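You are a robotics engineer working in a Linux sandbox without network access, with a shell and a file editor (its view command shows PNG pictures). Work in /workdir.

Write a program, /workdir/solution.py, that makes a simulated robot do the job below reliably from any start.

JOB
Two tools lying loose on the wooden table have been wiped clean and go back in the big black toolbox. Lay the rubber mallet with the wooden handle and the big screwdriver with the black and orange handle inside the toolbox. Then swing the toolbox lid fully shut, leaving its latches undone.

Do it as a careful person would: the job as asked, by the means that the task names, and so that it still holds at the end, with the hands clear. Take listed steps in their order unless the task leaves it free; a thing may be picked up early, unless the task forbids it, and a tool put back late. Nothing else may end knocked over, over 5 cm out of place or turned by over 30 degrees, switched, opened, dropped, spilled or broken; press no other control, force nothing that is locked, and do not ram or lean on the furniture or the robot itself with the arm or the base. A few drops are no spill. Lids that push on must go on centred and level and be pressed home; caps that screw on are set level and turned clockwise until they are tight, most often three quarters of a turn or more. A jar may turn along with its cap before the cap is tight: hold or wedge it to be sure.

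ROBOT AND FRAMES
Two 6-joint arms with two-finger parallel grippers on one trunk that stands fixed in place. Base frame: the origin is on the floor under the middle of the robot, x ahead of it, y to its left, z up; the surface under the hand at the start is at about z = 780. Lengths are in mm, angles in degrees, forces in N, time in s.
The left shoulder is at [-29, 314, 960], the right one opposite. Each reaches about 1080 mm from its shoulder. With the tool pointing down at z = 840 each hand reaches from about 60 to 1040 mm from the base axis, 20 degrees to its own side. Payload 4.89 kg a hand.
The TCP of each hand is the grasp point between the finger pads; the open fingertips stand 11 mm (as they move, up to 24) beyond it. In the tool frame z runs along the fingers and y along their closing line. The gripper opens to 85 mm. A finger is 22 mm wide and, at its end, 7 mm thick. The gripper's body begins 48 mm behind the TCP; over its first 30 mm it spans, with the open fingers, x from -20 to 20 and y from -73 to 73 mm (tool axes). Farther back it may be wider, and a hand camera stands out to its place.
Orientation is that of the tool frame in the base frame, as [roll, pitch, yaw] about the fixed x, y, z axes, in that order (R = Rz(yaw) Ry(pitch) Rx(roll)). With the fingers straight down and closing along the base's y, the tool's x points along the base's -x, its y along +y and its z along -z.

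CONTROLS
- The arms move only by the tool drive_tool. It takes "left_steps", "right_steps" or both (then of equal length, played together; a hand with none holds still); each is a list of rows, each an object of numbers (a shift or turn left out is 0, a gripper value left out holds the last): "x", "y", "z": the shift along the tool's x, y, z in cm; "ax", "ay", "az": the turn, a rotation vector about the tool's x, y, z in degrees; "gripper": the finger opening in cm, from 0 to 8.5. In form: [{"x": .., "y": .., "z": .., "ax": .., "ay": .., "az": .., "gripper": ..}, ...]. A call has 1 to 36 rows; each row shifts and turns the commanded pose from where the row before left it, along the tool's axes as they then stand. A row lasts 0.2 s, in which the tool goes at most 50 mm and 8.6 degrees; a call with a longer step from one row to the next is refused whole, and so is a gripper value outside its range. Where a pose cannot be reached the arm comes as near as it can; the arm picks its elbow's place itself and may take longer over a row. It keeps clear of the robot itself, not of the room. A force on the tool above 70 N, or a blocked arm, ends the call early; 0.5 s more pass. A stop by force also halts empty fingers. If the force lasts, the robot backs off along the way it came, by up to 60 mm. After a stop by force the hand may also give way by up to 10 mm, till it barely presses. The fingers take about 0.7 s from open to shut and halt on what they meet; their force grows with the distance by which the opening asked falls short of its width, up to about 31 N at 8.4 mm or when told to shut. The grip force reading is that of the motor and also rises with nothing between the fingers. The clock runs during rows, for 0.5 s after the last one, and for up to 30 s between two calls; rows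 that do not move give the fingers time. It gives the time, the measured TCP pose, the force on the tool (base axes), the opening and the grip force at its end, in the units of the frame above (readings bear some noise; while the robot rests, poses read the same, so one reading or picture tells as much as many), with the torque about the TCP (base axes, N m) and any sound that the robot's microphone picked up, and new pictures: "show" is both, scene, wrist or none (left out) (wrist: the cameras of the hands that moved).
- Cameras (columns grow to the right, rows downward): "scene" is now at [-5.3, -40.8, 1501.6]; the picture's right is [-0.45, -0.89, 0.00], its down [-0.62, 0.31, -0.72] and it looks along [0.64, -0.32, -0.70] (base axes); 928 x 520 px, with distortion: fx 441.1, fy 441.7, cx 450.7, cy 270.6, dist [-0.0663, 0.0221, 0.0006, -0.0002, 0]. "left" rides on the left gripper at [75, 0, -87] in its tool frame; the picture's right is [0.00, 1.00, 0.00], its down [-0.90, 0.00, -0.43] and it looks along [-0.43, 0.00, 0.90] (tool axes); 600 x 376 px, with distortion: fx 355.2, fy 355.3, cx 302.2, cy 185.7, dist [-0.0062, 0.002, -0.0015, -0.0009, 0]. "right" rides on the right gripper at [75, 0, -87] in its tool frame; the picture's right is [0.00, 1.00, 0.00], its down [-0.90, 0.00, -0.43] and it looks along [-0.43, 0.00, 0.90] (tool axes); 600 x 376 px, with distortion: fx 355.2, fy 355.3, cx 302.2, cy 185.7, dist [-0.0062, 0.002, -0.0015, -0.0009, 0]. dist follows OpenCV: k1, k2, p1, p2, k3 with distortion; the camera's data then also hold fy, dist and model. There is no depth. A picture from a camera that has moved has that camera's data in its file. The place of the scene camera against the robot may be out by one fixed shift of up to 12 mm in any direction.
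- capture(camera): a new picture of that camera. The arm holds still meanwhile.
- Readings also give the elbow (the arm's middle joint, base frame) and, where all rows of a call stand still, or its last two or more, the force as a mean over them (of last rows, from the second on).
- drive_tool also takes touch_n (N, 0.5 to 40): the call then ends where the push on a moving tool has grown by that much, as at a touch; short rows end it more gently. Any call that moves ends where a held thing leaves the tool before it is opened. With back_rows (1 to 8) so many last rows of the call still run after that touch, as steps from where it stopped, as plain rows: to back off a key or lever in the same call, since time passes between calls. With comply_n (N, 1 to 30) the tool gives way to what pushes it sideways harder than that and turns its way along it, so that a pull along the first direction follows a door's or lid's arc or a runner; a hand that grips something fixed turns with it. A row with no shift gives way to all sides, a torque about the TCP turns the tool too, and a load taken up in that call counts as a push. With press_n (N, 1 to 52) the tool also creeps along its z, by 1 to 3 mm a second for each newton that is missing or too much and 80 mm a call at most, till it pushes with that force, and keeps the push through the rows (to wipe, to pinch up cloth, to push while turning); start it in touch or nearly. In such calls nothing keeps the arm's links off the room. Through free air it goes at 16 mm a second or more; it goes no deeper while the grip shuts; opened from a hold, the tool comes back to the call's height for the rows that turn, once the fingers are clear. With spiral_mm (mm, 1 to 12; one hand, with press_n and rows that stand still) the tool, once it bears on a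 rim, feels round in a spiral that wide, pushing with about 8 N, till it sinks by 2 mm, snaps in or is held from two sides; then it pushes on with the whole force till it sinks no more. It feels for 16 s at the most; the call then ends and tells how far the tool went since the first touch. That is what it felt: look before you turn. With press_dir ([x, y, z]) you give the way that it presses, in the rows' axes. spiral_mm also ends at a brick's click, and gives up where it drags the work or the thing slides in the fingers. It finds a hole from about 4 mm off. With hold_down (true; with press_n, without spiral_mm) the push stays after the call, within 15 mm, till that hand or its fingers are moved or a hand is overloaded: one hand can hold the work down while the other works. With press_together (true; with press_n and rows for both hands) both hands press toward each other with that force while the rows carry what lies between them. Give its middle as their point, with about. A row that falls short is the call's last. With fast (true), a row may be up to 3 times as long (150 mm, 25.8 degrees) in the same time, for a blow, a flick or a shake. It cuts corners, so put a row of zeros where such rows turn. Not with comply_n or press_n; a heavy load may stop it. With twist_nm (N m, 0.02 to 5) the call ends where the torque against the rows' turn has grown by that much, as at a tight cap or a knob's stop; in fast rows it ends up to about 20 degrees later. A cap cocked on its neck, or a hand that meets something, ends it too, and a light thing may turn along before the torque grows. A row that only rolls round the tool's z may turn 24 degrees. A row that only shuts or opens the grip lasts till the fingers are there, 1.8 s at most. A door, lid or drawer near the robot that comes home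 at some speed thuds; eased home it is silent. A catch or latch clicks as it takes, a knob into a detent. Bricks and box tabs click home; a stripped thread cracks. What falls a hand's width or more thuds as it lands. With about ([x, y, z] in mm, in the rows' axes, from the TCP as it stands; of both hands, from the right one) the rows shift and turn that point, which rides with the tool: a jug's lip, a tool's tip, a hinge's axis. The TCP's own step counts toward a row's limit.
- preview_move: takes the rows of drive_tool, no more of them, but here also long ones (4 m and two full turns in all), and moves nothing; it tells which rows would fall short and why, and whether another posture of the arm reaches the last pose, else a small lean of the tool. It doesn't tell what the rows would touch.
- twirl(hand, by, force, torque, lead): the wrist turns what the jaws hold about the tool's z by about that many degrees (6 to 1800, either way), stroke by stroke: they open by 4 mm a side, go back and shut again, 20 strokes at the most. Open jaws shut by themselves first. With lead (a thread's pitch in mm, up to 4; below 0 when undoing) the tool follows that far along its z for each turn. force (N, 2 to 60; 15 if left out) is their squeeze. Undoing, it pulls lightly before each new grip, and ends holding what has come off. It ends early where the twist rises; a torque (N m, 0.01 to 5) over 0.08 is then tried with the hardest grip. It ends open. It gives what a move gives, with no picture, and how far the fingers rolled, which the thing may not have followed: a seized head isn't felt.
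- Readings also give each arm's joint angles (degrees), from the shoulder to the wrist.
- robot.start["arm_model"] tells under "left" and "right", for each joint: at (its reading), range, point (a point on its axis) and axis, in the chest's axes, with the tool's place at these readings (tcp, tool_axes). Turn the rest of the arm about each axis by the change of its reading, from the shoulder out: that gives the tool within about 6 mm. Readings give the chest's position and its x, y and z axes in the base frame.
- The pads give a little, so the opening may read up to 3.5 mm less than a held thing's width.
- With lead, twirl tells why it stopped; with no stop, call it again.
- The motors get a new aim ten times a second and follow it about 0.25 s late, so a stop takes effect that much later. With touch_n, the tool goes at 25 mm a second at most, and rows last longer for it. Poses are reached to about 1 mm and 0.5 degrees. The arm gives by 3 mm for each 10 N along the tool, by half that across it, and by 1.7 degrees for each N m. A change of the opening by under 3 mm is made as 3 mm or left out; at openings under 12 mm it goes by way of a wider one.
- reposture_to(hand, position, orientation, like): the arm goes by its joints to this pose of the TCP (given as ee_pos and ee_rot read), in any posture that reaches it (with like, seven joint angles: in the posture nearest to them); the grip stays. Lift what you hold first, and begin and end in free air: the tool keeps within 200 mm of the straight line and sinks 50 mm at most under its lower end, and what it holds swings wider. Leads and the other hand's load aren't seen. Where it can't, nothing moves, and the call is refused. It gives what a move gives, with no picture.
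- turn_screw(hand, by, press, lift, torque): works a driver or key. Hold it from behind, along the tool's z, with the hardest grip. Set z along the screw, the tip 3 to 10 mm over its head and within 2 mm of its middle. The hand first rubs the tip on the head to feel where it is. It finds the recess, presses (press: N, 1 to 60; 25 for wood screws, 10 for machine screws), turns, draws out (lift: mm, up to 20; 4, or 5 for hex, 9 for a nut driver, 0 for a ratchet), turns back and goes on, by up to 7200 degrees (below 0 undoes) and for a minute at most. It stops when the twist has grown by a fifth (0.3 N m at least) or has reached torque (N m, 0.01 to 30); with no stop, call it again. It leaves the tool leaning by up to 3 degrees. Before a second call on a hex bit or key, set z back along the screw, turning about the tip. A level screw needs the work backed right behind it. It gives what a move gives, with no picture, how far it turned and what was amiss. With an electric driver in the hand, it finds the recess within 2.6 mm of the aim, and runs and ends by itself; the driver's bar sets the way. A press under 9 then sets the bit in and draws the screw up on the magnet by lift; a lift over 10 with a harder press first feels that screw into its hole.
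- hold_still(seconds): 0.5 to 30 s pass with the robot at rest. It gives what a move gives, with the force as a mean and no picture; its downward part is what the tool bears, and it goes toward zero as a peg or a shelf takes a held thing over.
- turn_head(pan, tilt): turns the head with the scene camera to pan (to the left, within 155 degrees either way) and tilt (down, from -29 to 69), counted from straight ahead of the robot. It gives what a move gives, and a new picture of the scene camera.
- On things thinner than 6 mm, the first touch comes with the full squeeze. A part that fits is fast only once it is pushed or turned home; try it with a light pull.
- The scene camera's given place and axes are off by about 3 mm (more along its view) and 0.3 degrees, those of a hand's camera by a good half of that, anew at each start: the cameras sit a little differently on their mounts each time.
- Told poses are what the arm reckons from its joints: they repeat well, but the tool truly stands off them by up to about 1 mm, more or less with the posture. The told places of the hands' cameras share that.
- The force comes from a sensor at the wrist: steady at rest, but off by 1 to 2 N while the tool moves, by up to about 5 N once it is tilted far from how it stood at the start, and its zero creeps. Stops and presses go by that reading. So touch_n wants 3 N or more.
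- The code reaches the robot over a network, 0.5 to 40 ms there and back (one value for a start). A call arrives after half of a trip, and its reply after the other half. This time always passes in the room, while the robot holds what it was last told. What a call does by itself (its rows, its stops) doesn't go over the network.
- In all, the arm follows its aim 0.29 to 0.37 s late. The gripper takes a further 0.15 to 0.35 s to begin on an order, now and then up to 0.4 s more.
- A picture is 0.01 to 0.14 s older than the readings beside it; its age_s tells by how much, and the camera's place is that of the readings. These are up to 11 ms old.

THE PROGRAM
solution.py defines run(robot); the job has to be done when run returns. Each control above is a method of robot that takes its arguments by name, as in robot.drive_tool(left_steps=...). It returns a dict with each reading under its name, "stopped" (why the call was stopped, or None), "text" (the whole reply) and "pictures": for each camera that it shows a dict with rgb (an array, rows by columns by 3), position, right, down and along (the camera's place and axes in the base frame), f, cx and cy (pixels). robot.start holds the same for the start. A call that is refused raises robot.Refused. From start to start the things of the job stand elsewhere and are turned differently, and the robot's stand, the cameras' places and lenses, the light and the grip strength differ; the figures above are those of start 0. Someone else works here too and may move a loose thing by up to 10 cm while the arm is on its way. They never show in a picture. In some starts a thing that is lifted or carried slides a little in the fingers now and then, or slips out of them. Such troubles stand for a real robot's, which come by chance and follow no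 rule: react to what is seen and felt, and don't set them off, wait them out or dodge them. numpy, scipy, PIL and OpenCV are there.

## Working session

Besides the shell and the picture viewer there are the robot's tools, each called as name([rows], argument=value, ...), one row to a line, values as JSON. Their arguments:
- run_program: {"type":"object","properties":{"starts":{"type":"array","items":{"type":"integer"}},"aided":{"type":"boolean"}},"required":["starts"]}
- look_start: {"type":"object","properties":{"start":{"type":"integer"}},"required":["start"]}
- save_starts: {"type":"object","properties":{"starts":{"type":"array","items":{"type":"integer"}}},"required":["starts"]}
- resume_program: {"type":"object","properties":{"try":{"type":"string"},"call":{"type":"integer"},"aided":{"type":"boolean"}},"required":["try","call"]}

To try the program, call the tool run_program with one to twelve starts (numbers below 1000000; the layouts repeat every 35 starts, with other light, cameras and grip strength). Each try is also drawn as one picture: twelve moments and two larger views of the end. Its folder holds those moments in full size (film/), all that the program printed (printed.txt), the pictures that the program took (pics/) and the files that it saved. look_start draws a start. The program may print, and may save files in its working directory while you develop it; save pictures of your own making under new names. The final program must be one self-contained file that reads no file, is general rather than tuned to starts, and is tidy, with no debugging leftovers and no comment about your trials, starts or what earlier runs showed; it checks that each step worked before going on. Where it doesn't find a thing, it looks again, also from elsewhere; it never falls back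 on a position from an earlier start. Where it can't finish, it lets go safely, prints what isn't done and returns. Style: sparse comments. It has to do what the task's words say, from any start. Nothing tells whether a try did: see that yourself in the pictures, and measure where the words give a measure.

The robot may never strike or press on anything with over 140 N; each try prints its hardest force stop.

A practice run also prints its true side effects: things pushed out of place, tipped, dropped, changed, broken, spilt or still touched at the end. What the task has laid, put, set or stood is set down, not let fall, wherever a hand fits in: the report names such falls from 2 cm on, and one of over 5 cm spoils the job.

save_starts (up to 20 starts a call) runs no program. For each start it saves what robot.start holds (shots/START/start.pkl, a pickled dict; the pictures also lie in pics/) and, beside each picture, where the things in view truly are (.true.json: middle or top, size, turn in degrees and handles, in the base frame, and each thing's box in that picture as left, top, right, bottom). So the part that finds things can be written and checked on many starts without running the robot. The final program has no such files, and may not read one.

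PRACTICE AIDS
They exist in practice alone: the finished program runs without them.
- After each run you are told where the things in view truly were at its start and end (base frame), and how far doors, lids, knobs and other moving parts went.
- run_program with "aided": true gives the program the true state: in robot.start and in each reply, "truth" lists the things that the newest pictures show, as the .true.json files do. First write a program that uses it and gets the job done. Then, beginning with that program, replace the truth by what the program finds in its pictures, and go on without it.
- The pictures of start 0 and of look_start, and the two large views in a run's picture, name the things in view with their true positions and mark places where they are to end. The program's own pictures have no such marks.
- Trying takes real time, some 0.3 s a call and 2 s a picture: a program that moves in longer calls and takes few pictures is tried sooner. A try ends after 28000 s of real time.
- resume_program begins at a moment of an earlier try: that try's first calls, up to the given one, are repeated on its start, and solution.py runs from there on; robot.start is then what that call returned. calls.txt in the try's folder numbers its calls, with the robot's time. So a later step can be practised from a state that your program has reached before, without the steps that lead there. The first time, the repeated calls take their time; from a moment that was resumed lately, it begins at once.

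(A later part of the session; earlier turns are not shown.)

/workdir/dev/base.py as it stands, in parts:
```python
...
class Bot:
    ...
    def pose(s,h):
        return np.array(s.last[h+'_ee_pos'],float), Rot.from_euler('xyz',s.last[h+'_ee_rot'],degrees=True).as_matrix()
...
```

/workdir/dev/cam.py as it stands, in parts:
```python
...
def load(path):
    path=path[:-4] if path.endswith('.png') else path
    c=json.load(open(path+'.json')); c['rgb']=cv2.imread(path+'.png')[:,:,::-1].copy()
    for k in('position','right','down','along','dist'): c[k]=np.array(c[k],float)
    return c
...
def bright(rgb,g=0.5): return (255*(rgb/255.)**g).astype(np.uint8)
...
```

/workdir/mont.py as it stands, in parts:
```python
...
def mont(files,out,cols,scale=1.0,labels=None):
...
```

```bash
cd /workdir; cat > dev/p1_geom.py <<'E'
"""Lays the mallet and the screwdriver in the toolbox, then swings its lid shut."""
import itertools
from collections import namedtuple

import cv2
import numpy as np
from scipy.spatial.transform import Rotation

# Lengths in mm, angles in degrees, forces in N. A pose is (position, 3x3 axes).
TABLE = 780.0
X, Y, Z = np.eye(3)
OPEN = 85.0

# Toolbox frame: x along its length, hinge on the -y side, origin under its middle.
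FLOOR, RIM = TABLE + 4, TABLE + 151
FLOOR_HALF = np.array([305.0, 114.0])
MOUTH_HALF = np.array([325.0, 129.0])
RIM_HALF = np.array([334.0, 138.0])
HINGE_Y = -145.0
LID_WIDTH, LID_DEPTH, LID_OPEN = 283.0, 72.0, 112.0


class GiveUp(Exception):
    pass


def turn(axis, degrees):
    return Rotation.from_rotvec(np.radians(degrees) * np.asarray(axis, float)).as_matrix()


def sin(degrees):
    return np.sin(np.radians(degrees))


def cos(degrees):
    return np.cos(np.radians(degrees))


def wrap(degrees):
    return (degrees + 180) % 360 - 180


def unit(v):
    return v / np.linalg.norm(v, axis=-1, keepdims=True)


def pointing_down(heading=180.0, pitch=0.0, roll=0.0):
    """Tool axes with the fingers down and the hand camera toward the heading."""
    return turn(Z, heading) @ turn(X, 180 + roll) @ turn(Y, pitch)


def heading_of(axes):
    return np.degrees(np.arctan2(axes[1, 0], axes[0, 0]))


def fingertip(opening):
    """How far the fingertips stand beyond the TCP."""
    return np.interp(opening, [20, 35, 50, 65, OPEN], [24.5, 24, 22, 18.5, 11])


def interpolate(poses, step, twist):
    """Positions and axes along a polyline of poses, with the steps counted in units of step or twist."""
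    P = np.array([p for p, _ in poses])
    turns = [Rotation.from_matrix(a[1].T @ b[1]).as_rotvec() for a, b in zip(poses, poses[1:])]
    turns = np.array(turns)
    cost = np.maximum(np.linalg.norm(np.diff(P, axis=0), axis=1) / step,
                      np.degrees(np.linalg.norm(turns, axis=1)) / twist) + 1e-6
    ends = np.r_[0, np.cumsum(cost)]

    def at(s):
        i = np.clip(np.searchsorted(ends, s) - 1, 0, len(cost) - 1)
        f = ((s - ends[i]) / cost[i])[:, None]
        axes = np.array([poses[k][1] for k in i]) @ Rotation.from_rotvec(turns[i] * f).as_matrix()
        return P[i] + f * (P[i + 1] - P[i]), axes

    return at, ends[-1]


def solid_distance(excess):
    """Signed distance to a block, from how far a point lies beyond it along each axis."""
    return np.linalg.norm(np.maximum(excess, 0), axis=-1) + np.minimum(excess.max(-1), 0)


class Toolbox:
    def __init__(self, x, y, yaw, lid=LID_OPEN):
        self.place = np.array([x, y, yaw], float)
        self.origin = np.array([x, y, 0.0])
        self.axes = turn(Z, yaw)
        self.yaw, self.lid = yaw, lid

    def to_base(self, points):
        return np.asarray(points, float) @ self.axes.T + self.origin

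    def to_local(self, points):
        return (np.asarray(points, float) - self.origin) @ self.axes

    @staticmethod
    def on_lid(points, angle):
        """Lid coordinates (along the hinge, away from it, out of the lid's top) to the box frame."""
        return np.asarray(points, float) @ turn(X, angle).T + [0, HINGE_Y, RIM]

    def covers(self, points, margin=0.0):
        return bool((np.abs(self.to_local(points)[..., :2]) < MOUTH_HALF - margin).all())

    def distance(self, points):
        local = self.to_local(points)
        flat, z = np.abs(local[..., :2]), local[..., 2:]
        inner = FLOOR_HALF + (MOUTH_HALF - FLOOR_HALF) * np.clip((z - FLOOR) / (RIM - FLOOR), 0, 1)
        ring = np.maximum(solid_distance(flat - RIM_HALF), (inner - flat).min(-1))
        walls = solid_distance(np.stack([ring, z[..., 0] - RIM], -1))
        half = np.array([RIM_HALF[0], LID_WIDTH / 2, LID_DEPTH / 2])
        in_lid = (local - [0, HINGE_Y, RIM]) @ turn(X, self.lid) - half * [0, 1, 1]
        return np.minimum(walls, solid_distance(np.abs(in_lid) - half))


def hand_balls(opening):
    """The gripper and its camera as balls (x, y, z, radius) in the tool frame."""
    tip, half = fingertip(opening), opening / 2
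    balls = [(0, 0, z, 40) for z in (-88, -115, -145, -180)] + [(50, 0, -105, 22), (78, 0, -97, 29)]
    for side in (-1, 1):
        balls += [(x, side * (half + 3), tip - 5, 5) for x in (-7, 7)]
        balls += [(0, side * (half + 4), tip - 25, 12), (0, side * (half + 12), tip - 48, 16),
                  (0, side * (46 + opening / 10), -62, 20), (0, side * 42, -88, 20)]
    return np.array(balls, float)


def beads(a, b, count, radius):
    centres = a[:, None] + np.linspace(0, 1, count)[:, None] * (b - a)[:, None]
    return np.concatenate([centres, np.full(centres.shape[:2] + (1,), radius)], -1)


def gaps(a, b):
    """Smallest gap between two sets of balls, for each pose."""
    apart = np.linalg.norm(a[:, :, None, :3] - b[:, None, :, :3], axis=-1)
    return (apart - a[:, :, None, 3] - b[:, None, :, 3]).min((1, 2))


class Arm:
    """Closed-form kinematics of one arm in its elbow-up posture; the left is the right's mirror image."""

    def __init__(self, hand, start):
        model = start["arm_model"][hand]
        point, axis = np.array(model["point"]), np.array(model["axis"])
        self.base = point[0] + start["chest position"]
        self.mirror = np.array([1, axis[0][2], 1.0])
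        self.limits = np.delete(np.array(model["range"]), 2, axis=0)
        self.upper = np.linalg.norm(np.cross(point[3] - point[1], axis[1]))
        self.fore = np.linalg.norm(np.cross(point[4] - point[3], axis[1]))
        self.offset = abs((point[5] - point[0]) @ axis[1])
        self.wrist = abs((point[6] - point[5]) @ axis[5])
        self.tool = abs((model["tcp"] - point[5]) @ axis[6])

    def solve(self, P, R):
        """Joint angles (nan out of reach) and the balls of the arm's inner and outer links."""
        def dot(a, b):
            return (a * b).sum(-1)

        tool_x, tool_z = R[:, :, 0] * self.mirror, R[:, :, 2] * self.mirror
        centre = (P - self.base) * self.mirror - self.tool * tool_z
        with np.errstate(invalid="ignore", divide="ignore"):
            pan = np.arctan2(centre[:, 1], centre[:, 0]) - np.arcsin(self.offset / np.hypot(*centre[:, :2].T))
            u = np.stack([np.cos(pan), np.sin(pan), 0 * pan], -1)
            v = np.cross(Z, u)
            link = unit(np.cross(tool_z, v))
            lean = np.arctan2(-link[:, 2], dot(link, u))
            wrist = centre - self.wrist * link - self.offset * v
            out, up = dot(wrist, u), wrist[:, 2]
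            bend = np.arccos((out ** 2 + up ** 2 - self.upper ** 2 - self.fore ** 2) / (2 * self.upper * self.fore))
            lift = np.arctan2(out, up) - np.arctan2(self.fore * np.sin(bend), self.upper + self.fore * np.cos(bend))
            spin = np.arctan2(-dot(tool_x, np.cross(tool_z, link)), -dot(tool_x, link))
            joints = np.degrees(np.stack([pan, lift, bend, lift + bend - lean, np.arccos(dot(tool_z, v)), spin], -1))
        elbow = self.upper * (np.sin(lift)[:, None] * u + np.cos(lift)[:, None] * Z)
        root, side = 0 * u, self.offset * v
        inner = np.concatenate([beads(root - 130 * Z, root + 10 * Z, 4, 64), beads(50 * v, 155 * v, 3, 62),
                                beads(side, side + elbow, 9, 50), beads(elbow + 15 * v, elbow + 145 * v, 3, 58)], 1)
        outer = np.concatenate([beads(elbow, wrist, 10, 39), beads(wrist - 20 * v, wrist + side, 5, 41),
                                beads(wrist + side - 15 * link, centre, 4, 41),
                                beads(centre - 20 * tool_z, centre + 40 * tool_z, 3, 41)], 1)
        for balls in (inner, outer):
            balls[..., :3] = balls[..., :3] * self.mirror + self.base
        return joints, inner, outer

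    def within_limits(self, joints):
        with np.errstate(invalid="ignore"):
            inside = ((joints > self.limits[:, 0] + 3) & (joints < self.limits[:, 1] - 3)).all(-1)
            return inside & (joints[:, 2] > 18) & (np.abs(joints[:, 4] - 90) < 75)


def placed(balls, P, R):
    centres = P[:, None] + np.einsum("nij,mj->nmi", R, balls[:, :3])
    return np.concatenate([centres, np.broadcast_to(balls[:, 3:], centres.shape[:2] + (1,))], -1)
E
cat > dev/t1.py <<'E'
import sys,pickle; sys.path.insert(0,'dev')
from p1_geom import *
np.set_printoptions(precision=1,suppress=True,linewidth=160)
st=pickle.load(open('shots/0/start.pkl','rb'))
def P(p,e): return np.array([p],float),Rotation.from_euler('xyz',[e],degrees=True).as_matrix()
for h in('left','right'):
    a=Arm(h,st); print(vars(a)); print(a.solve(*P(st[h+'_ee_pos'],st[h+'_ee_rot']))[0],st[h+'_joint angles'])
print(a.solve(*P([699.8, -350.2, 1200.3],[179.7, 19.9, 119.9]))[0],[0.6, 15.1, 0.0, 69.1, 94.5, 107.1, 59.2])
print(a.solve(*P([520.9, -849.6, 1150.9],[179.9, 49.9, -149.9]))[0],[-72.9, 13.8, 0.0, 82.0, 80.7, 41.8, -109.9])
print(a.solve(*P([648.2, -434.3, 1059.0],[-90.0, 30.1, -89.9]))[0],[-25.2, 28.5, 0.0, 134.2, 252.7, 64.7, -59.9])
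print(Arm('left',st).solve(*P([329.2, 449.7, 1299.7],[180,0,180]))[0],[-36.0, -27.7, 0.0, 86.1, 58.3, 90.0, -36.0])
print(pointing_down(180),pointing_down(180,20)[:,2],pointing_down(180,0,20)[:,2])
def lid_pose(box,angle,depth,slack,dip=22):
    edge=box.to_base(box.on_lid([-RIM_HALF[0],230,0],angle))
    z=box.axes@turn(Y,dip)@X
    n=box.axes@turn(X,angle)@Z
    x=unit(np.cross(-n,z)); y=np.cross(z,x)
    return edge-(OPEN/2-slack)*y+(depth-fingertip(OPEN))*z,np.stack([x,y,z],1)
for cx in(850,900,950,1000):
  for cy in(-346,-496):
    box=Toolbox(cx,cy,0); print(cx,cy)
    for th,d in((112,-40),(112,40),(80,40),(40,25),(3,14),(3,-25)):
        p,R=lid_pose(box,th,d,6)
        q,i,o=a.solve(p[None],R[None]); hb=placed(hand_balls(85),p[None],R[None])
        print('  ',th,d,p,q[0],a.within_limits(q),'low',(o[...,2]-o[...,3]).min().round()-780,'self',gaps(np.concatenate([o[:,10:],hb],1),i),gaps(hb[:,4:],o[:,:10]))
E
python3 dev/t1.py
```

```text
{'base': array([ 60.3, 420.1, 960. ]), 'mirror': array([ 1., -1.,  1.]), 'limits': array([[-170.,  170.],
       [ -95.,  112.],
       [   2.,  164.],
       [ -66.,  273.],
       [-170.,  170.],
       [-175.,  175.]]), 'upper': np.float64(425.0281587242729), 'fore': np.float64(392.03112108231113), 'offset': np.float64(134.04594), 'wrist': np.float64(99.97109), 'tool': np.float64(242.09893)}
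[[40.1 16.  39.2 55.2 90.1 40.1]] [40.1, 16.1, 0.0, 39.1, 55.2, 90.0, 40.1]
{'base': array([  60.3, -419.9,  960. ]), 'mirror': array([1., 1., 1.]), 'limits': array([[-170.,  170.],
       [ -95.,  112.],
       [   2.,  164.],
       [ -66.,  273.],
       [-170.,  170.],
       [-175.,  175.]]), 'upper': np.float64(424.95129841878224), 'fore': np.float64(392.0908889187653), 'offset': np.float64(133.98665000000003), 'wrist': np.float64(99.98516000000004), 'tool': np.float64(242.03242999999998)}
[[-32.7 -32.3  79.1  46.7  90.1 -32.7]] [-32.7, -32.3, 0.0, 79.2, 46.8, 90.0, -32.7]
[[  0.6  15.1  69.1  94.5 107.1  59.1]] [0.6, 15.1, 0.0, 69.1, 94.5, 107.1, 59.2]
[[ -72.9   13.8   82.    80.7   41.9 -109.9]] [-72.9, 13.8, 0.0, 82.0, 80.7, 41.8, -109.9]
[[-25.2  28.5 134.2 252.7  64.7 -59.9]] [-25.2, 28.5, 0.0, 134.2, 252.7, 64.7, -59.9]
[[-36.  -27.8  86.1  58.3  90.  -36. ]] [-36.0, -27.7, 0.0, 86.1, 58.3, 90.0, -36.0]
[[-1.  0.  0.]
 [ 0.  1.  0.]
 [ 0.  0. -1.]] [-0.3  0.  -0.9] [-0.  -0.3 -0.9]
850 -346
   112 -40 [ 463.9 -611.3 1151.5] [-77.6 -33.9 141.3 135.4  25.1 -39.1] [ True] low 367.0 self [139.5] [201.4]
   112 40 [ 538.1 -611.3 1121.5] [-62.  -11.9 139.6 176.9  35.  -14.7] [ True] low 304.0 self [151.7] [194.2]
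   80 40 [ 545.1 -487.1 1152.1] [-44.4 -21.1 141.9 181.3  49.6 -29.4] [ True] low 322.0 self [139.5] [174.6]
   40 25 [ 539.1 -339.3 1098.7] [-12.6 -11.1 146.7 203.1  78.4 -52.6] [ True] low 262.0 self [117.2] [124.8]
   3 14 [ 532.4 -263.4  975.7] [  5.1  20.3 148.6 236.8  94.7 -84.9] [ True] low 139.0 self [97.7] [104.4]
   3 -25 [ 496.3 -263.4  990.3] [  5.9  14.4 153.4 235.7  95.5 -84.6] [ True] low 153.0 self [79.3] [102.8]
850 -496
   112 -40 [ 463.9 -761.3 1151.5] [-82.6 -12.3 126.9 132.2  23.1 -50.4] [ True] low 386.0 self [208.7] [205.]
   112 40 [ 538.1 -761.3 1121.5] [-71.8   1.3 125.3 164.3  28.3 -28.2] [ True] low 321.0 self [218.2] [198.2]
   80 40 [ 545.1 -637.1 1152.1] [-63.1 -11.9 133.9 170.2  34.2 -45.7] [ True] low 336.0 self [179.9] [192.6]
   40 25 [ 539.1 -489.3 1098.7] [-45.8 -14.9 148.  193.   48.3 -68.9] [ True] low 269.0 self [107.7] [178.4]
   3 14 [ 532.4 -413.4  975.7] [-31.2  17.2 156.9 238.8  61.3 -99.6] [ True] low 141.0 self [57.7] [173.4]
   3 -25 [ 496.3 -413.4  990.3] [ -37.5    8.6  163.3  235.    55.6 -102.8] [False] low 158.0 self [12.1] [184.3]
900 -346
   112 -40 [ 513.9 -611.3 1151.5] [-66.5 -20.6 138.9 162.9  31.7 -20.2] [ True] low 340.0 self [153.7] [196.]
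   112 40 [ 588.1 -611.3 1121.5] [-54.2  -3.  133.5 185.8  41.2  -6.9] [ True] low 297.0 self [184.8] [191.1]
   80 40 [ 595.1 -487.1 1152.1] [-37.2 -10.7 135.6 187.9  55.9 -25.1] [ True] low 319.0 self [175.7] [167.3]
   40 25 [ 589.1 -339.3 1098.7] [-10.4  -2.6 139.8 204.9  80.4 -51.8] [ True] low 262.0 self [155.7] [120.9]
   3 14 [ 582.4 -263.4  975.7] [  4.3  22.9 141.5 232.4  93.9 -85.2] [ True] low 139.0 self [131.8] [106.1]
   3 -25 [ 546.3 -263.4  990.3] [  4.8  17.5 146.4 231.9  94.5 -85. ] [ True] low 153.0 self [114.2] [104.9]
900 -496
   112 -40 [ 513.9 -761.3 1151.5] [-75.1  -4.8 124.6 152.2  26.3 -34.2] [ True] low 360.0 self [218.8] [199.9]
   112 40 [ 588.1 -761.3 1121.5] [-65.4   7.8 120.1 173.7  32.5 -18.8] [ True] low 309.0 self [239.4] [195.5]
   80 40 [ 595.1 -637.1 1152.1] [-55.7  -3.6 128.2 179.   40.  -38.1] [ True] low 328.0 self [207.9] [185.5]
   40 25 [ 589.1 -489.3 1098.7] [-38.3  -4.7 140.9 199.   55.  -64.3] [ True] low 266.0 self [148.1] [166.9]
   3 14 [ 582.4 -413.4  975.7] [-25.5  20.1 148.3 234.2  66.5 -96.9] [ True] low 140.0 self [105.1] [163.1]
   3 -25 [ 546.3 -413.4  990.3] [-29.4  13.5 154.2 232.8  62.9 -98.7] [ True] low 156.0 self [75.4] [170.1]
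950 -346
   112 -40 [ 563.9 -611.3 1151.5] [-57.8 -10.4 133.8 176.2  38.4 -10.2] [ True] low 329.0 self [181.5] [192.6]
   112 40 [ 638.1 -611.3 1121.5] [-47.9   4.2 126.8 189.9  46.5  -2. ] [ True] low 293.0 self [216.8] [188.3]
   80 40 [ 645.1 -487.1 1152.1] [-32.   -2.4 128.7 190.8  60.6 -22.5] [ True] low 318.0 self [208.1] [161.8]
   40 25 [ 639.1 -339.3 1098.7] [ -8.8   4.4 132.6 204.8  81.8 -51.2] [ True] low 262.0 self [193.3] [118.3]
   3 14 [ 632.4 -263.4  975.7] [  3.7  25.9 134.1 228.   93.4 -85.4] [ True] low 139.0 self [164.2] [107.3]
   3 -25 [ 596.3 -263.4  990.3] [  4.1  20.9 139.3 228.1  93.8 -85.2] [ True] low 153.0 self [147.3] [106.4]
950 -496
   112 -40 [ 563.9 -761.3 1151.5] [-68.4   2.  120.3 164.7  30.4 -22.9] [ True] low 344.0 self [236.7] [196.7]
   112 40 [ 638.1 -761.3 1121.5] [-59.8  13.5 114.  178.7  36.7 -12.3] [ True] low 302.0 self [260.9] [193.4]
   80 40 [ 645.1 -637.1 1152.1] [-49.6   3.5 121.8 183.3  45.  -33.1] [ True] low 324.0 self [235.3] [179.8]
   40 25 [ 639.1 -489.3 1098.7] [-32.9   3.1 133.6 201.   59.8 -61.5] [ True] low 265.0 self [188.] [158.5]
   3 14 [ 632.4 -413.4  975.7] [-21.6  23.3 140.  229.8  70.1 -95.2] [ True] low 140.0 self [143.2] [156.]
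   3 -25 [ 596.3 -413.4  990.3] [-24.3  17.6 145.7 229.4  67.6 -96.3] [ True] low 155.0 self [122.7] [160.9]
1000 -346
   112 -40 [ 613.9 -611.3 1151.5] [-50.8  -2.3 127.7 182.7  44.1  -4.1] [ True] low 324.0 self [211.2] [189.6]
   112 40 [ 688.1 -611.3 1121.5] [-42.9  10.6 119.6 191.3  50.9   1.4] [ True] low 290.0 self [245.3] [185.7]
   80 40 [ 695.1 -487.1 1152.1] [-28.1   4.8 121.4 191.6  64.1 -20.6] [ True] low 317.0 self [238.7] [157.4]
   40 25 [ 689.1 -339.3 1098.7] [ -7.7  10.7 125.1 203.6  82.9 -50.8] [ True] low 262.0 self [227.9] [116.3]
   3 14 [ 682.4 -263.4  975.7] [  3.2  29.2 126.5 223.7  93.  -85.6] [ True] low 139.0 self [192.7] [108.2]
   3 -25 [ 646.3 -263.4  990.3] [  3.5  24.3 131.9 224.2  93.3 -85.4] [ True] low 153.0 self [176.8] [107.5]
1000 -496
   112 -40 [ 613.9 -761.3 1151.5] [-62.5   8.2 114.9 171.9  34.7 -15.1] [ True] low 335.0 self [257.1] [194.4]
   112 40 [ 688.1 -761.3 1121.5] [-54.9  18.9 107.4 181.1  40.6  -7.6] [ True] low 297.0 self [279.9] [191.4]
   80 40 [ 695.1 -637.1 1152.1] [-44.7   9.8 114.8 185.   49.3 -29.6] [ True] low 322.0 self [260.4] [174.9]
   40 25 [ 689.1 -489.3 1098.7] [-28.8   9.7 125.9 200.9  63.5 -59.5] [ True] low 264.0 self [223.4] [152.]
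   3 14 [ 682.4 -413.4  975.7] [-18.7  26.8 131.7 225.4  72.7 -94. ] [ True] low 140.0 self [176.3] [150.7]
   3 -25 [ 646.3 -413.4  990.3] [-20.7  21.5 137.5 225.7  70.9 -94.8] [ True] low 154.0 self [159.4] [154.4]
```

```bash
cd /workdir; cat > dev/p2_things.py <<'E'


# A tool's frame lies on its middle at the level of what it rests on, x toward the head or the tip.
Kind = namedtuple("Kind", "name grips axis_height width bite balls outline tilts")


def rod(start, end, count, radius):
    return beads(np.array([start], float), np.array([end], float), count, radius)[0]


MALLET = Kind("mallet", grips=(82.0,), axis_height=27.0, width=29.0, bite=19.0,
              balls=np.r_[rod((-143, 0, 12), (85, 0, 27), 9, 15), rod((128, -27, 30), (128, 27, 30), 3, 33)],
              outline=((-158, 98, 15), (98, 158, 50)), tilts=(0, 12, 24))
SCREWDRIVER = Kind("screwdriver", grips=(-58.0, -74.0), axis_height=15.5, width=32.0, bite=13.0,
                   balls=np.r_[rod((-104, 0, 17), (-14, 0, 13), 4, 17), rod((10, 0, 12), (116, 0, 6), 5, 5)],
                   outline=((-120, 0, 17), (0, 120, 4)), tilts=(0, 9, 18))


class Lying(namedtuple("Lying", "kind x y yaw level")):
    """A tool at rest on the table or on the floor of the box."""

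    @property
    def pose(self):
        return np.array([self.x, self.y, self.level]), turn(Z, self.yaw)

    def to_base(self, points):
        origin, axes = self.pose
        return np.asarray(points, float) @ axes.T + origin

    @property
    def balls(self):
        return np.c_[self.to_base(self.kind.balls[:, :3]), self.kind.balls[:, 3]]

    def footprint(self, margin):
        return self.to_base([(s, t, 0) for a, b, half in self.kind.outline
                             for s in np.arange(a - margin, b + margin + 1, 4)
                             for t in np.linspace(-half - margin, half + margin, int(half + margin) // 2 + 1)])

    def shift_from(self, other):
        return np.linalg.norm(self.balls[:, :3] - other.balls[:, :3], axis=1).max()
E
cat > dev/p4_motion.py <<'E'


class Body:
    """The robot with its last readings, and moves that keep clear of the box, the table and itself."""

    def __init__(self, robot):
        self.robot = robot
        self.readings = robot.start
        self.arms = {hand: Arm(hand, robot.start) for hand in ("left", "right")}
        self.box = None

    def pose(self, hand):
        angles = self.readings[hand + "_ee_rot"]
        return (np.array(self.readings[hand + "_ee_pos"], float),
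                Rotation.from_euler("xyz", angles, degrees=True).as_matrix())

    def opening(self, hand):
        return self.readings[hand + "_gripper_width"]

    def balls(self, hand):
        p, R = self.pose(hand)
        _, inner, outer = self.arms[hand].solve(p[None], R[None])
        balls = np.r_[inner[0], outer[0], placed(hand_balls(self.opening(hand)), p[None], R[None])[0]]
        return balls[np.isfinite(balls).all(1)]

    def room(self, hand, poses, opening, load=None, avoid=None, headroom=None):
        """The smallest clearance along the poses beyond what each part needs; below 0 they are unfit."""
        arm = self.arms[hand]
        at, length = interpolate(poses, 20, 6)
        P, R = at(np.linspace(0, length, int(length) + 2))
        joints, inner, outer = arm.solve(P, R)
        if not arm.within_limits(joints).all() or np.abs(np.diff(joints, axis=0)).max() > 30:
            return -np.inf
        tool = placed(hand_balls(opening), P, R)
        cargo = tool[:, :1] if load is None else placed(load, P, R)
        moving = np.concatenate([outer, tool, cargo], 1)
        others = np.r_[self.balls("left" if hand == "right" else "right"), HEAD_MAST]
        spare = [gaps(moving[:, 10:], inner) - 22, gaps(np.concatenate([inner[:, 7:], moving], 1), others[None]) - 25,
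                 (outer[..., 2] - outer[..., 3]) - TABLE - 90]
        if self.box is not None:
            for balls, margin in ((outer, 16), (tool, 7), (cargo, 10)):
                spare.append(self.box.distance(balls[..., :3]) - balls[..., 3] - margin)
        if avoid is not None:
            spare.append(gaps(np.concatenate([tool, cargo], 1), avoid[None]) - 4)
        if headroom is not None:
            spare.append(moving[..., 2] - moving[..., 3] - TABLE - headroom)
        return min(s.min() for s in spare)

    def route(self, hand, start, end, opening, load=None, vias=None, headroom=40):
        """Poses from start to end through free air, or None."""
        (p0, R0), (p1, R1) = start, end
        arm = self.arms[hand]
        swing = wrap(np.degrees(Rotation.from_matrix(R1 @ R0.T).as_euler("zyx")[0]))
        if vias is None:
            around = [arm.base * [1, 1, 0] + turn(Z, a) @ X * r + Z * z
                      for z in (1080, 1300) for r in (380, 480) for a in np.arange(-60, 61, 30)]
            vias = [(p0 + p1) / 2] + sorted(around, key=lambda v: np.linalg.norm(v - p0) + np.linalg.norm(v - p1))
        for via in vias:
            for total in (swing, swing - np.copysign(360, swing)):
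                rest = Rotation.from_matrix((turn(Z, total) @ R0).T @ R1).as_rotvec()
                for stops in ([(p0, 0), (via, 0.5), (p1, 1)], [(p0, 0), (via, 1), (p1, 1)],
                              [(p0, 0), (via, 0), (via, 1), (p1, 1)], [(p0, 0), (via, 0), (p1, 1)]):
                    poses = [start]
                    for (a, f), (b, g) in zip(stops, stops[1:]):
                        for t in (0.25, 0.5, 0.75, 1):
                            part = f + t * (g - f)
                            axes = turn(Z, total * part) @ R0 @ Rotation.from_rotvec(rest * part).as_matrix()
                            poses.append((a + t * (b - a), axes))
                    if self.room(hand, poses, opening, load, headroom=headroom) >= 0:
                        return poses[1:]
        return None

    def drive(self, hand, rows, **options):
        self.readings = self.robot.drive_tool(**{hand + "_steps": rows}, **options)
        return self.readings["stopped"]

    def follow(self, hand, poses, step=36.0, twist=7.0, **options):
        """Drives through the poses, easing in and out; returns why it was stopped, or None."""
        p, R = self.pose(hand)
        at, length = interpolate([(p, R)] + list(poses), step, twist)
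        done = 0.0
        while done < length:
            part = min(length - done, 32.0)
            speeds = np.array([min(1, (i + 1) / 3, (count - i) / 3) for count in [int(np.ceil(part)) + 2]
                               for i in range(count)])
            rows = []
            for q, Q in zip(*at(done + part * np.cumsum(speeds) / speeds.sum())):
                shift, spin = R.T @ (q - p) / 10, Rotation.from_matrix(R.T @ Q).as_rotvec(degrees=True)
                rows.append(dict(zip(("x", "y", "z", "ax", "ay", "az"), map(float, [*shift, *spin]))))
                p, R = q, Q
            stopped = self.drive(hand, rows, **options)
            if stopped:
                return stopped
            done += part + 1e-9
        return None

    def set_opening(self, hand, opening):
        self.drive(hand, [{"gripper": opening / 10}])

    def is_at(self, hand, pose, tolerance=5.0):
        p, R = self.pose(hand)
        return (np.linalg.norm(p - pose[0]) < tolerance
                and Rotation.from_matrix(R.T @ pose[1]).magnitude() < np.radians(3))

    def travel(self, hand, pose):
        """Takes the empty hand to the pose; tells whether it got there."""
        for _ in range(2):
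            if self.is_at(hand, pose, 3.0):
                break
            poses = self.route(hand, self.pose(hand), pose, self.opening(hand))
            if poses is None:
                return False
            self.follow(hand, poses, 45.0, 8.0)
        return self.is_at(hand, pose)

    def picture(self, camera):
        return self.robot.capture(camera=camera)


HEAD_MAST = rod((-70, 0, 900), (-50, 0, 1520), 8, 85)
E
cat > dev/e3.py <<'E'


def say(b,tag,h='right'):
    L=b.readings
    print(tag,'t',L['time_s'],L[h+'_ee_pos'],L[h+'_ee_rot'],'F',L[h+'_ft_force'],'T',L[h+'_ft_torque'],'w',L[h+'_gripper_width'],L[h+'_grasp_force'],'STOP '+L['stopped'] if L['stopped'] else '',[l for l in L['text'].split('\n') if 'heard' in l.lower()])
KNOWN={}
def snap(b,cam,tag):
    o=b.robot.capture(camera=cam); NP[0]+=1
    for t in o['truth']: KNOWN[t['name']]=t
    print('   pic',tag,[(t['name'][:6],t.get('centre',t.get('top')),t.get('yaw'),t.get('tilt',t.get('now'))) for t in o['truth']])
    import pickle; pickle.dump((o['pictures'][cam],dict(KNOWN),[t['name'] for t in o['truth']]),open(f'p{NP[0]:02d}_{tag}.pkl','wb'))
NP=[0]
def true(kind):
    t=[v for k,v in KNOWN.items() if kind.name in k][0]
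    return Lying(kind,t['centre'][0],t['centre'][1],t['yaw'],TABLE)
def grasp_pose(t,flip,pitch=0,roll=0):
    k=t.kind; R=pointing_down(t.yaw+flip,pitch,roll)
    return t.to_base([k.grips[0],0,k.axis_height])+R[:,2]*(k.bite-fingertip(k.width)),R
def up(pose,d): return pose[0]+Z*d,pose[1]
def lid_pose(box,angle,depth,slack,dip=22):
    edge=box.to_base(box.on_lid([-RIM_HALF[0],230,0],angle))
    z=box.axes@turn(Y,dip)@X
    n=box.axes@turn(X,angle)@Z
    x=unit(np.cross(-n,z)); y=np.cross(z,x)
    return edge-(OPEN/2-slack)*y+(depth-fingertip(OPEN))*z,np.stack([x,y,z],1)
def run(robot):
    b=Body(robot); h='right'
    for t in robot.start['truth']: KNOWN[t['name']]=t
    print(b.travel('left',(np.array([330,450,1300.]),pointing_down())))
    print(b.travel(h,(np.array([290,-400,1345.]),pointing_down())))
    robot.turn_head(pan=-25,tilt=47)
    snap(b,'scene','survey'); snap(b,h,'survey')
    x,y,_=KNOWN['toolbox']['top']; box=b.box=Toolbox(x,y,0)
    boxview=(box.to_base([-330,0,1230]),pointing_down())
    print(b.travel(h,boxview)); snap(b,h,'box')
    for kind,goal in ((MALLET,(-105,34,180)),(SCREWDRIVER,(-65,-40,0))):
      for attempt in range(3):
        for off,d in((25,210),(10,70)):
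            t=true(kind)
            for flip in ((0,180) if kind is MALLET else sorted((0,180),key=lambda f:abs(wrap(t.yaw+f-190)))):
                g=grasp_pose(t,flip)
                if b.room(h,[up(g,200),g],55)>0: break
            else:
                print('no grasp'); break
            print(b.travel(h,(g[0]+Z*d+g[1][:,0]*off,g[1]))); snap(b,h,kind.name+str(d))
        else:
            if true(kind).shift_from(t)>5: print('MOVED'); continue
            b.set_opening(h,56); b.follow(h,[up(g,25)]); b.follow(h,[g],step=5,touch_n=8); say(b,'down'); snap(b,h,kind.name+'0')
            b.set_opening(h,0); say(b,'grip')
            o=true(kind).pose; p,R=b.pose(h); load=np.c_[(t.balls[:,:3]-p)@R,t.balls[:,3]]
            b.follow(h,[up(g,80)],step=15); say(b,'lift'); snap(b,h,kind.name+'held')
            if b.opening(h)<15: b.set_opening(h,85); b.travel(h,up(g,300)); snap(b,h,'lost'); continue
            gx,gy,_=box.to_base([goal[0],goal[1],0]); yaw=goal[2] if kind is MALLET else 180-flip
            if kind is SCREWDRIVER and flip==0: gx-=85
            e=grasp_pose(Lying(kind,gx,gy,yaw,FLOOR),flip,0,0 if kind is MALLET else 8)
            print('room',b.room(h,[up(e,190),e],50,load))
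            r=b.route(h,b.pose(h),up(e,190),35,load,[box.to_base([a,c,1000]) for a in(-450,-500) for c in(30,100,170)])
            s=b.follow(h,r,step=30); say(b,'carried'); snap(b,h,kind.name+'over')
            if not s: s=b.follow(h,[up(e,30)],step=20); say(b,'low')
            if s:
                b.set_opening(h,85); b.travel(h,(np.array([330,-400,1300.]),pointing_down())); snap(b,h,'lost'); snap(b,'scene','lost'); continue
            b.follow(h,[up(e,-8)],step=2.5,touch_n=8); say(b,'set')
            b.set_opening(h,50); say(b,'open')
            b.follow(h,[up(e,200)],step=20); b.set_opening(h,85)
            b.travel(h,boxview); snap(b,h,'box')
        break
    print(b.travel(h,lid_pose(box,112,-110,6))); snap(b,h,'lidfar')
    b.follow(h,[lid_pose(box,112,-25,6)]); snap(b,h,'lidnear')
    b.follow(h,[lid_pose(box,112,40,6)],step=5,touch_n=6); say(b,'straddle')
    b.follow(h,[lid_pose(box,a,np.interp(a,[8,70],[15,40]),np.interp(a,[8,70],[0,6])) for a in np.linspace(112,8,27)],step=12); say(b,'swung'); snap(b,h,'lid8')
    b.follow(h,[lid_pose(box,0,15,0)],step=1.2,touch_n=4); say(b,'rim'); snap(b,h,'lid3')
    p,R=b.pose(h)
    b.follow(h,[(p-box.axes[:,0]*28+Z*1,R)],step=2); say(b,'out'); snap(b,h,'lid0')
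    b.follow(h,[(p-box.axes[:,0]*50+Z*130,R)]); snap(b,h,'lidshut')
    b.travel(h,(np.array([290,-400,1345.]),pointing_down())); snap(b,h,'end'); snap(b,'scene','end')
E
cat dev/p1_geom.py dev/p2_things.py dev/p4_motion.py dev/e3.py > solution.py
```

```text
(no output)
```

run_program(starts=[0], aided=true)

```text
start 0: the program ran to its end; ended at 113 s after 64 calls; force stops 0; side effects: none; picture: runs/004_start0/film.png
truly, at the start (base frame, mm): rubber mallet middle [430.0, -649.0, 802.0], turned 90.0 degrees; toolbox top [950.0, -446.0, 784.0], turned 90.0 degrees; black and orange flat screwdriver middle [385.0, 48.0, 792.0], turned -17.0 degrees; toolbox lid middle [950.0, -693.0, 1046.0], turned to 112.0 degrees (shut 0.0, open 112.0)
truly, at the end (base frame, mm): rubber mallet middle [845.0, -411.0, 806.0], turned -179.0 degrees; black and orange flat screwdriver middle [886.0, -489.0, 797.0], turned -1.0 degrees; toolbox lid middle [950.0, -445.0, 983.0], turned to -0.0 degrees (shut 0.0, open 112.0)
truly, parts that move: toolbox lid turns from 0 (shut) to 112 (open) degrees: 112 at the start, -0 to 112 on the way, -0 at the end; chair-end toolbox latch turns from 0 (shut) to 165 (open) degrees: 165 at the start, 165 to 165 on the way, 165 at the end; bit case lid turns from 0 (shut) to 100 (open) degrees: -0 at the start, -0 to -0 on the way, -0 at the end; bit case clasp turns from 0 (shut) to 85 (open) degrees: 0 at the start, 0 to 0 on the way, 0 at the end; combination pliers arm turns from 0 (shut) to 38 (open) degrees: 0 at the start, 0 to 0 on the way, 0 at the end; carrying handle turns from 0 (shut) to 90 (open) degrees: -0 at the start, -0 to -0 on the way, -0 at the end
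0), ('bit ca', [622.0, -245.0, 803.0], None, -0.0), ('ribbed', [622.0, -244.0, 789.0], 92.0, 0), ('bit ca', [621.0, -202.0, 797.0], None, 0.0), ('cloth ', [778.0, -253.0, 809.0], 90.0, 0), ('cable ', [842.0, -259.0, 834.0], 179.0, 11), ('8 mm c', [762.0, -179.0, 807.0], 92.0, 0), ('9 mm c', [761.0, -158.0, 807.0], 92.0, 0), ('screw ', [853.0, -254.0, 802.0], -180.0, 0), ('10 mm ', [760.0, -137.0, 807.0], 92.0, 0), ('rivet ', [813.0, -171.0, 797.0], 85.0, 0), ('11 mm ', [759.0, -116.0, 807.0], 92.0, 0)]
out t 107.5 [607.3, -368.4, 994.2] [-112.1, 6.2, -92.6] F [1.3, -1.4, -0.6] T [0.1, -0.04, 0.26] w 85.1 0.0  ['heard: thud']
   pic lid0 [('rubber', [845.0, -411.0, 806.0], -179.0, 4), ('toolbo', [950.0, -445.0, 784.0], 90.0, None), ('black ', [886.0, -489.0, 797.0], -1.0, 3), ('toolbo', [950.0, -445.0, 983.0], None, -0.0), ('chair-', [745.0, -295.0, 873.0], None, 165.0), ('bit ca', [622.0, -245.0, 803.0], None, -0.0), ('ribbed', [622.0, -244.0, 789.0], 92.0, 0), ('bit ca', [621.0, -202.0, 797.0], None, 0.0), ('cloth ', [778.0, -253.0, 809.0], 90.0, 0), ('cable ', [842.0, -259.0, 834.0], 179.0, 11), ('8 mm c', [762.0, -179.0, 807.0], 92.0, 0), ('9 mm c', [761.0, -158.0, 807.0], 92.0, 0), ('screw ', [853.0, -254.0, 802.0], -180.0, 0), ('10 mm ', [760.0, -137.0, 807.0], 92.0, 0), ('drill ', [352.0, -475.0, 788.0], 34.0, 0), ('rivet ', [813.0, -171.0, 797.0], 85.0, 0)]
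   pic lidshut [('rubber', [845.0, -411.0, 806.0], -179.0, 4), ('toolbo', [950.0, -445.0, 784.0], 90.0, None), ('black ', [886.0, -489.0, 797.0], -1.0, 3), ('toolbo', [950.0, -445.0, 983.0], None, -0.0), ('chair-', [745.0, -295.0, 873.0], None, 165.0), ('bit ca', [622.0, -245.0, 803.0], None, -0.0), ('ribbed', [622.0, -244.0, 789.0], 92.0, 0), ('bit ca', [621.0, -202.0, 797.0], None, 0.0), ('cloth ', [778.0, -253.0, 809.0], 90.0, 0), ('carryi', [950.0, -484.0, 1014.0], None, -0.0), ('cable ', [842.0, -259.0, 834.0], 179.0, 11), ('8 mm c', [762.0, -179.0, 807.0], 92.0, 0), ('9 mm c', [761.0, -158.0, 807.0], 92.0, 0), ('drill ', [352.0, -475.0, 788.0], 34.0, 0), ('10 mm ', [760.0, -137.0, 807.0], 92.0, 0), ('screw ', [853.0, -254.0, 802.0], -180.0, 0)]
   pic end [('rubber', [845.0, -411.0, 806.0], -179.0, 4), ('toolbo', [950.0, -445.0, 784.0], 90.0, None), ('black ', [886.0, -489.0, 797.0], -1.0, 3), ('toolbo', [950.0, -445.0, 983.0], None, -0.0)]
   pic end [('rubber', [845.0, -411.0, 806.0], -179.0, 4), ('black ', [886.0, -489.0, 797.0], -1.0, 3), ('toolbo', [950.0, -445.0, 983.0], None, -0.0)]
```

```bash
cd /workdir; d=$(ls -d runs/* | tail -1); cut -c1-230 $d/printed.txt; ls $d
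```

```text
True
True
   pic survey [('rubber', [430.0, -649.0, 802.0], 90.0, 4), ('toolbo', [950.0, -446.0, 784.0], 90.0, None), ('black ', [385.0, 48.0, 792.0], -17.0, 3), ('toolbo', [950.0, -693.0, 1046.0], None, 112.0)]
   pic survey [('rubber', [430.0, -649.0, 802.0], 90.0, 4), ('toolbo', [950.0, -446.0, 784.0], 90.0, None), ('black ', [385.0, 48.0, 792.0], -17.0, 3), ('toolbo', [950.0, -693.0, 1046.0], None, 112.0)]
True
   pic box [('rubber', [430.0, -649.0, 802.0], 90.0, 4), ('toolbo', [950.0, -446.0, 784.0], 90.0, None), ('black ', [385.0, 48.0, 792.0], -17.0, 3), ('toolbo', [950.0, -693.0, 1046.0], None, 112.0), ('chair-', [745.0, -295.0, 873.
True
   pic mallet210 [('rubber', [430.0, -649.0, 802.0], 90.0, 4), ('toolbo', [950.0, -446.0, 784.0], 90.0, None), ('black ', [385.0, 48.0, 792.0], -17.0, 3), ('toolbo', [950.0, -693.0, 1046.0], None, 112.0), ('drill ', [352.0, -475.0
True
   pic mallet70 [('rubber', [430.0, -649.0, 802.0], 90.0, 4), ('toolbo', [950.0, -446.0, 784.0], 90.0, None), ('black ', [385.0, 48.0, 792.0], -17.0, 3), ('toolbo', [950.0, -693.0, 1046.0], None, 112.0), ('drill ', [352.0, -475.0,
down t 19.2 [430.2, -566.6, 812.4] [179.9, -0.1, 89.7] F [0.6, 0.3, 0.3] T [-0.04, 0.06, 0.03] w 55.9 0.0  []
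   pic mallet0 [('rubber', [430.0, -649.0, 802.0], 90.0, 4), ('toolbo', [950.0, -446.0, 784.0], 90.0, None), ('black ', [385.0, 48.0, 792.0], -17.0, 3), ('toolbo', [950.0, -693.0, 1046.0], None, 112.0), ('drill ', [352.0, -475.0, 
grip t 21.2 [430.0, -566.6, 812.4] [179.9, -0.1, 89.7] F [-0.4, 0.1, 0.3] T [0.23, 0.1, 0.14] w 27.4 30.9  []
lift t 23.5 [429.7, -567.1, 891.9] [179.8, -0.2, 90.2] F [0.4, -0.3, -5.9] T [0.06, 0.06, 0.0] w 27.4 30.8  []
   pic malletheld [('rubber', [430.0, -650.0, 881.0], 90.0, 4), ('toolbo', [950.0, -446.0, 784.0], 90.0, None), ('black ', [385.0, 48.0, 792.0], -17.0, 3), ('toolbo', [950.0, -693.0, 1046.0], None, 112.0), ('drill ', [352.0, -475.
room 11.612244897959187
carried t 31.0 [763.0, -413.1, 1004.1] [-179.8, -0.3, 179.7] F [0.3, 0.3, -5.4] T [-0.07, 0.04, 0.0] w 27.4 30.3  []
   pic malletover [('rubber', [846.0, -413.0, 994.0], 180.0, 4), ('toolbo', [950.0, -446.0, 784.0], 90.0, None), ('black ', [385.0, 48.0, 792.0], -17.0, 3), ('toolbo', [950.0, -693.0, 1046.0], None, 112.0), ('chair-', [745.0, -295
low t 33.7 [763.9, -412.1, 846.6] [179.8, 0.1, 179.9] F [0.0, 0.0, -5.2] T [0.02, 0.02, 0.02] w 27.4 30.9  []
set t 37.7 [762.7, -411.9, 816.4] [179.8, 0.0, -179.6] F [0.2, 0.5, -5.2] T [-0.07, 0.03, 0.02] w 27.4 31.1 STOP stopped in row 17 (right hand): the force on the tool changed by as much as was asked; the commanded pose now lies on
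open t 39.2 [762.6, -411.8, 816.4] [179.8, 0.0, -179.6] F [0.3, 0.3, -0.5] T [-0.04, 0.03, 0.0] w 50.7 0.0  []
   pic box [('rubber', [845.0, -411.0, 806.0], -179.0, 4), ('toolbo', [950.0, -446.0, 784.0], 90.0, None), ('black ', [385.0, 48.0, 792.0], -17.0, 3), ('toolbo', [950.0, -693.0, 1046.0], None, 112.0), ('chair-', [745.0, -295.0, 87
True
   pic screwdriver210 [('rubber', [845.0, -411.0, 806.0], -179.0, 4), ('toolbo', [950.0, -446.0, 784.0], 90.0, None), ('black ', [385.0, 48.0, 792.0], -17.0, 3), ('toolbo', [950.0, -693.0, 1046.0], None, 112.0), ('rag', [671.0, 14
True
   pic screwdriver70 [('rubber', [845.0, -411.0, 806.0], -179.0, 4), ('toolbo', [950.0, -446.0, 784.0], 90.0, None), ('black ', [385.0, 48.0, 792.0], -17.0, 3), ('toolbo', [950.0, -693.0, 1046.0], None, 112.0), ('rag', [671.0, 144
down t 57.0 [330.1, 65.4, 806.4] [180.0, 0.0, 163.2] F [-0.1, -0.3, 0.0] T [0.05, -0.02, 0.0] w 56.2 0.1  []
   pic screwdriver0 [('rubber', [845.0, -411.0, 806.0], -179.0, 4), ('toolbo', [950.0, -446.0, 784.0], 90.0, None), ('black ', [385.0, 48.0, 792.0], -17.0, 3), ('toolbo', [950.0, -693.0, 1046.0], None, 112.0), ('rag', [671.0, 144.
grip t 59.0 [330.1, 65.4, 806.5] [180.0, 0.0, 163.2] F [-0.2, -0.4, 0.3] T [0.03, -0.03, 0.02] w 34.4 30.4  []
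lift t 61.3 [329.3, 64.2, 887.0] [180.0, 0.0, 162.8] F [0.3, 0.0, -1.4] T [0.01, 0.03, 0.0] w 34.4 31.3  []
   pic screwdriverheld [('rubber', [845.0, -411.0, 806.0], -179.0, 4), ('toolbo', [950.0, -446.0, 784.0], 90.0, None), ('black ', [384.0, 47.0, 872.0], -18.0, 3), ('toolbo', [950.0, -693.0, 1046.0], None, 112.0), ('rag', [671.0, 1
room -3.092292405856341
carried t 68.3 [827.3, -483.6, 1000.6] [-172.2, 0.2, 180.0] F [0.1, -0.3, -1.3] T [0.05, 0.0, 0.01] w 34.4 31.2  []
   pic screwdriverover [('rubber', [845.0, -411.0, 806.0], -179.0, 4), ('toolbo', [950.0, -446.0, 784.0], 90.0, None), ('black ', [885.0, -486.0, 986.0], -1.0, 8), ('toolbo', [950.0, -693.0, 1046.0], None, 112.0), ('toolbo', [950.
low t 71.2 [827.2, -484.7, 840.3] [-172.2, 0.2, 180.0] F [0.2, -0.6, -1.5] T [0.09, 0.01, 0.03] w 34.4 31.1  []
set t 75.2 [827.4, -485.0, 812.0] [-171.8, 0.0, -180.0] F [0.1, -0.3, 0.6] T [0.07, -0.01, 0.02] w 34.4 30.6 STOP stopped in row 17 (right hand): the force on the tool changed by as much as was asked; the commanded pose now lies o
open t 76.5 [827.4, -485.0, 812.0] [-171.8, 0.0, -180.0] F [0.0, -0.1, 0.1] T [0.04, 0.0, 0.03] w 50.3 0.0  []
   pic box [('rubber', [845.0, -411.0, 806.0], -179.0, 4), ('toolbo', [950.0, -446.0, 784.0], 90.0, None), ('black ', [886.0, -489.0, 797.0], -1.0, 3), ('toolbo', [950.0, -693.0, 1046.0], None, 112.0), ('chair-', [745.0, -295.0, 8
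True
   pic lidfar [('rubber', [845.0, -411.0, 806.0], -179.0, 4), ('toolbo', [950.0, -446.0, 784.0], 90.0, None), ('black ', [886.0, -489.0, 797.0], -1.0, 3), ('toolbo', [950.0, -693.0, 1046.0], None, 112.0)]
   pic lidnear [('rubber', [845.0, -411.0, 806.0], -179.0, 4), ('toolbo', [950.0, -446.0, 784.0], 90.0, None), ('black ', [886.0, -489.0, 797.0], -1.0, 3), ('toolbo', [950.0, -693.0, 1046.0], None, 112.0)]
straddle t 91.7 [637.8, -710.7, 1121.2] [138.3, 60.3, 134.4] F [1.0, -1.4, -0.9] T [0.07, -0.08, 0.25] w 85.1 0.0  []
swung t 101.0 [635.9, -369.9, 999.1] [-112.2, 8.0, -93.4] F [1.2, -2.3, -5.1] T [0.01, -0.19, 0.32] w 85.1 0.1  []
   pic lid8 [('rubber', [845.0, -411.0, 806.0], -179.0, 4), ('toolbo', [950.0, -445.0, 784.0], 90.0, None), ('black ', [886.0, -489.0, 797.0], -1.0, 3), ('toolbo', [950.0, -454.0, 1002.0], None, 7.8), ('chair-', [745.0, -295.0, 87
rim t 103.4 [635.8, -367.6, 991.5] [-112.0, 6.1, -92.6] F [-0.6, -0.8, -6.5] T [0.03, -0.27, 0.29] w 85.1 0.3 STOP stopped in row 9 (right hand): the force on the tool changed by as much as was asked; the commanded pose now lies o
   pic lid3 [('rubber', [845.0, -411.0, 806.0], -179.0, 4), ('toolbo', [950.0, -445.0, 784.0], 90.0, None), ('black ', [886.0, -489.0, 797.0], -1.0, 3), ('toolbo', [950.0, -452.0, 997.0], None, 5.9), ('chair-', [745.0, -295.0, 873
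out t 107.5 [607.3, -368.4, 994.2] [-112.1, 6.2, -92.6] F [1.3, -1.4, -0.6] T [0.1, -0.04, 0.26] w 85.1 0.0  ['heard: thud']
   pic lid0 [('rubber', [845.0, -411.0, 806.0], -179.0, 4), ('toolbo', [950.0, -445.0, 784.0], 90.0, None), ('black ', [886.0, -489.0, 797.0], -1.0, 3), ('toolbo', [950.0, -445.0, 983.0], None, -0.0), ('chair-', [745.0, -295.0, 87
   pic lidshut [('rubber', [845.0, -411.0, 806.0], -179.0, 4), ('toolbo', [950.0, -445.0, 784.0], 90.0, None), ('black ', [886.0, -489.0, 797.0], -1.0, 3), ('toolbo', [950.0, -445.0, 983.0], None, -0.0), ('chair-', [745.0, -295.0,
   pic end [('rubber', [845.0, -411.0, 806.0], -179.0, 4), ('toolbo', [950.0, -445.0, 784.0], 90.0, None), ('black ', [886.0, -489.0, 797.0], -1.0, 3), ('toolbo', [950.0, -445.0, 983.0], None, -0.0)]
   pic end [('rubber', [845.0, -411.0, 806.0], -179.0, 4), ('black ', [886.0, -489.0, 797.0], -1.0, 3), ('toolbo', [950.0, -445.0, 983.0], None, -0.0)]
calls.txt
film
film.png
p01_survey.pkl
p02_survey.pkl
p03_box.pkl
p04_mallet210.pkl
p05_mallet70.pkl
p06_mallet0.pkl
p07_malletheld.pkl
p08_malletover.pkl
p09_box.pkl
p10_screwdriver210.pkl
p11_screwdriver70.pkl
p12_screwdriver0.pkl
p13_screwdriverheld.pkl
p14_screwdriverover.pkl
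p15_box.pkl
p16_lidfar.pkl
p17_lidnear.pkl
p18_lid8.pkl
p19_lid3.pkl
p20_lid0.pkl
p21_lidshut.pkl
p22_end.pkl
p23_end.pkl
pics
printed.txt
solution.py
```

```bash
cd /workdir; ls runs; grep -E "^(set|rim) " runs/004_start0/printed.txt | cut -c100-600; cat > dev/show.py <<'E'
import sys,glob,pickle; sys.path.insert(0,'dev'); sys.path.insert(0,'.')
from cam import *; from mont import mont
def show(files,cols=4,scale=0.75,out='v/a.png',g=0.65):
    mont([bright(pickle.load(open(f,'rb'))[0]['rgb'],g)[:,:,::-1].copy() for f in files],out,cols,scale,[f.split('/')[-1][:-4] for f in files])
if __name__=='__main__': show(sys.argv[3:],int(sys.argv[1]),float(sys.argv[2]))
E
python3 dev/show.py 4 0.75 $(ls runs/004_start0/p*.pkl | sed -n '3,22p')
```

```text
002_start0
003_start0
004_start0
7.4 31.1 STOP stopped in row 17 (right hand): the force on the tool changed by as much as was asked; the commanded pose now lies on the row's line, as far along as the tool got []
34.4 30.6 STOP stopped in row 17 (right hand): the force on the tool changed by as much as was asked; the commanded pose now lies on the row's line, as far along as the tool got []
w 85.1 0.3 STOP stopped in row 9 (right hand): the force on the tool changed by as much as was asked; the commanded pose now lies on the row's line, as far along as the tool got []
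```

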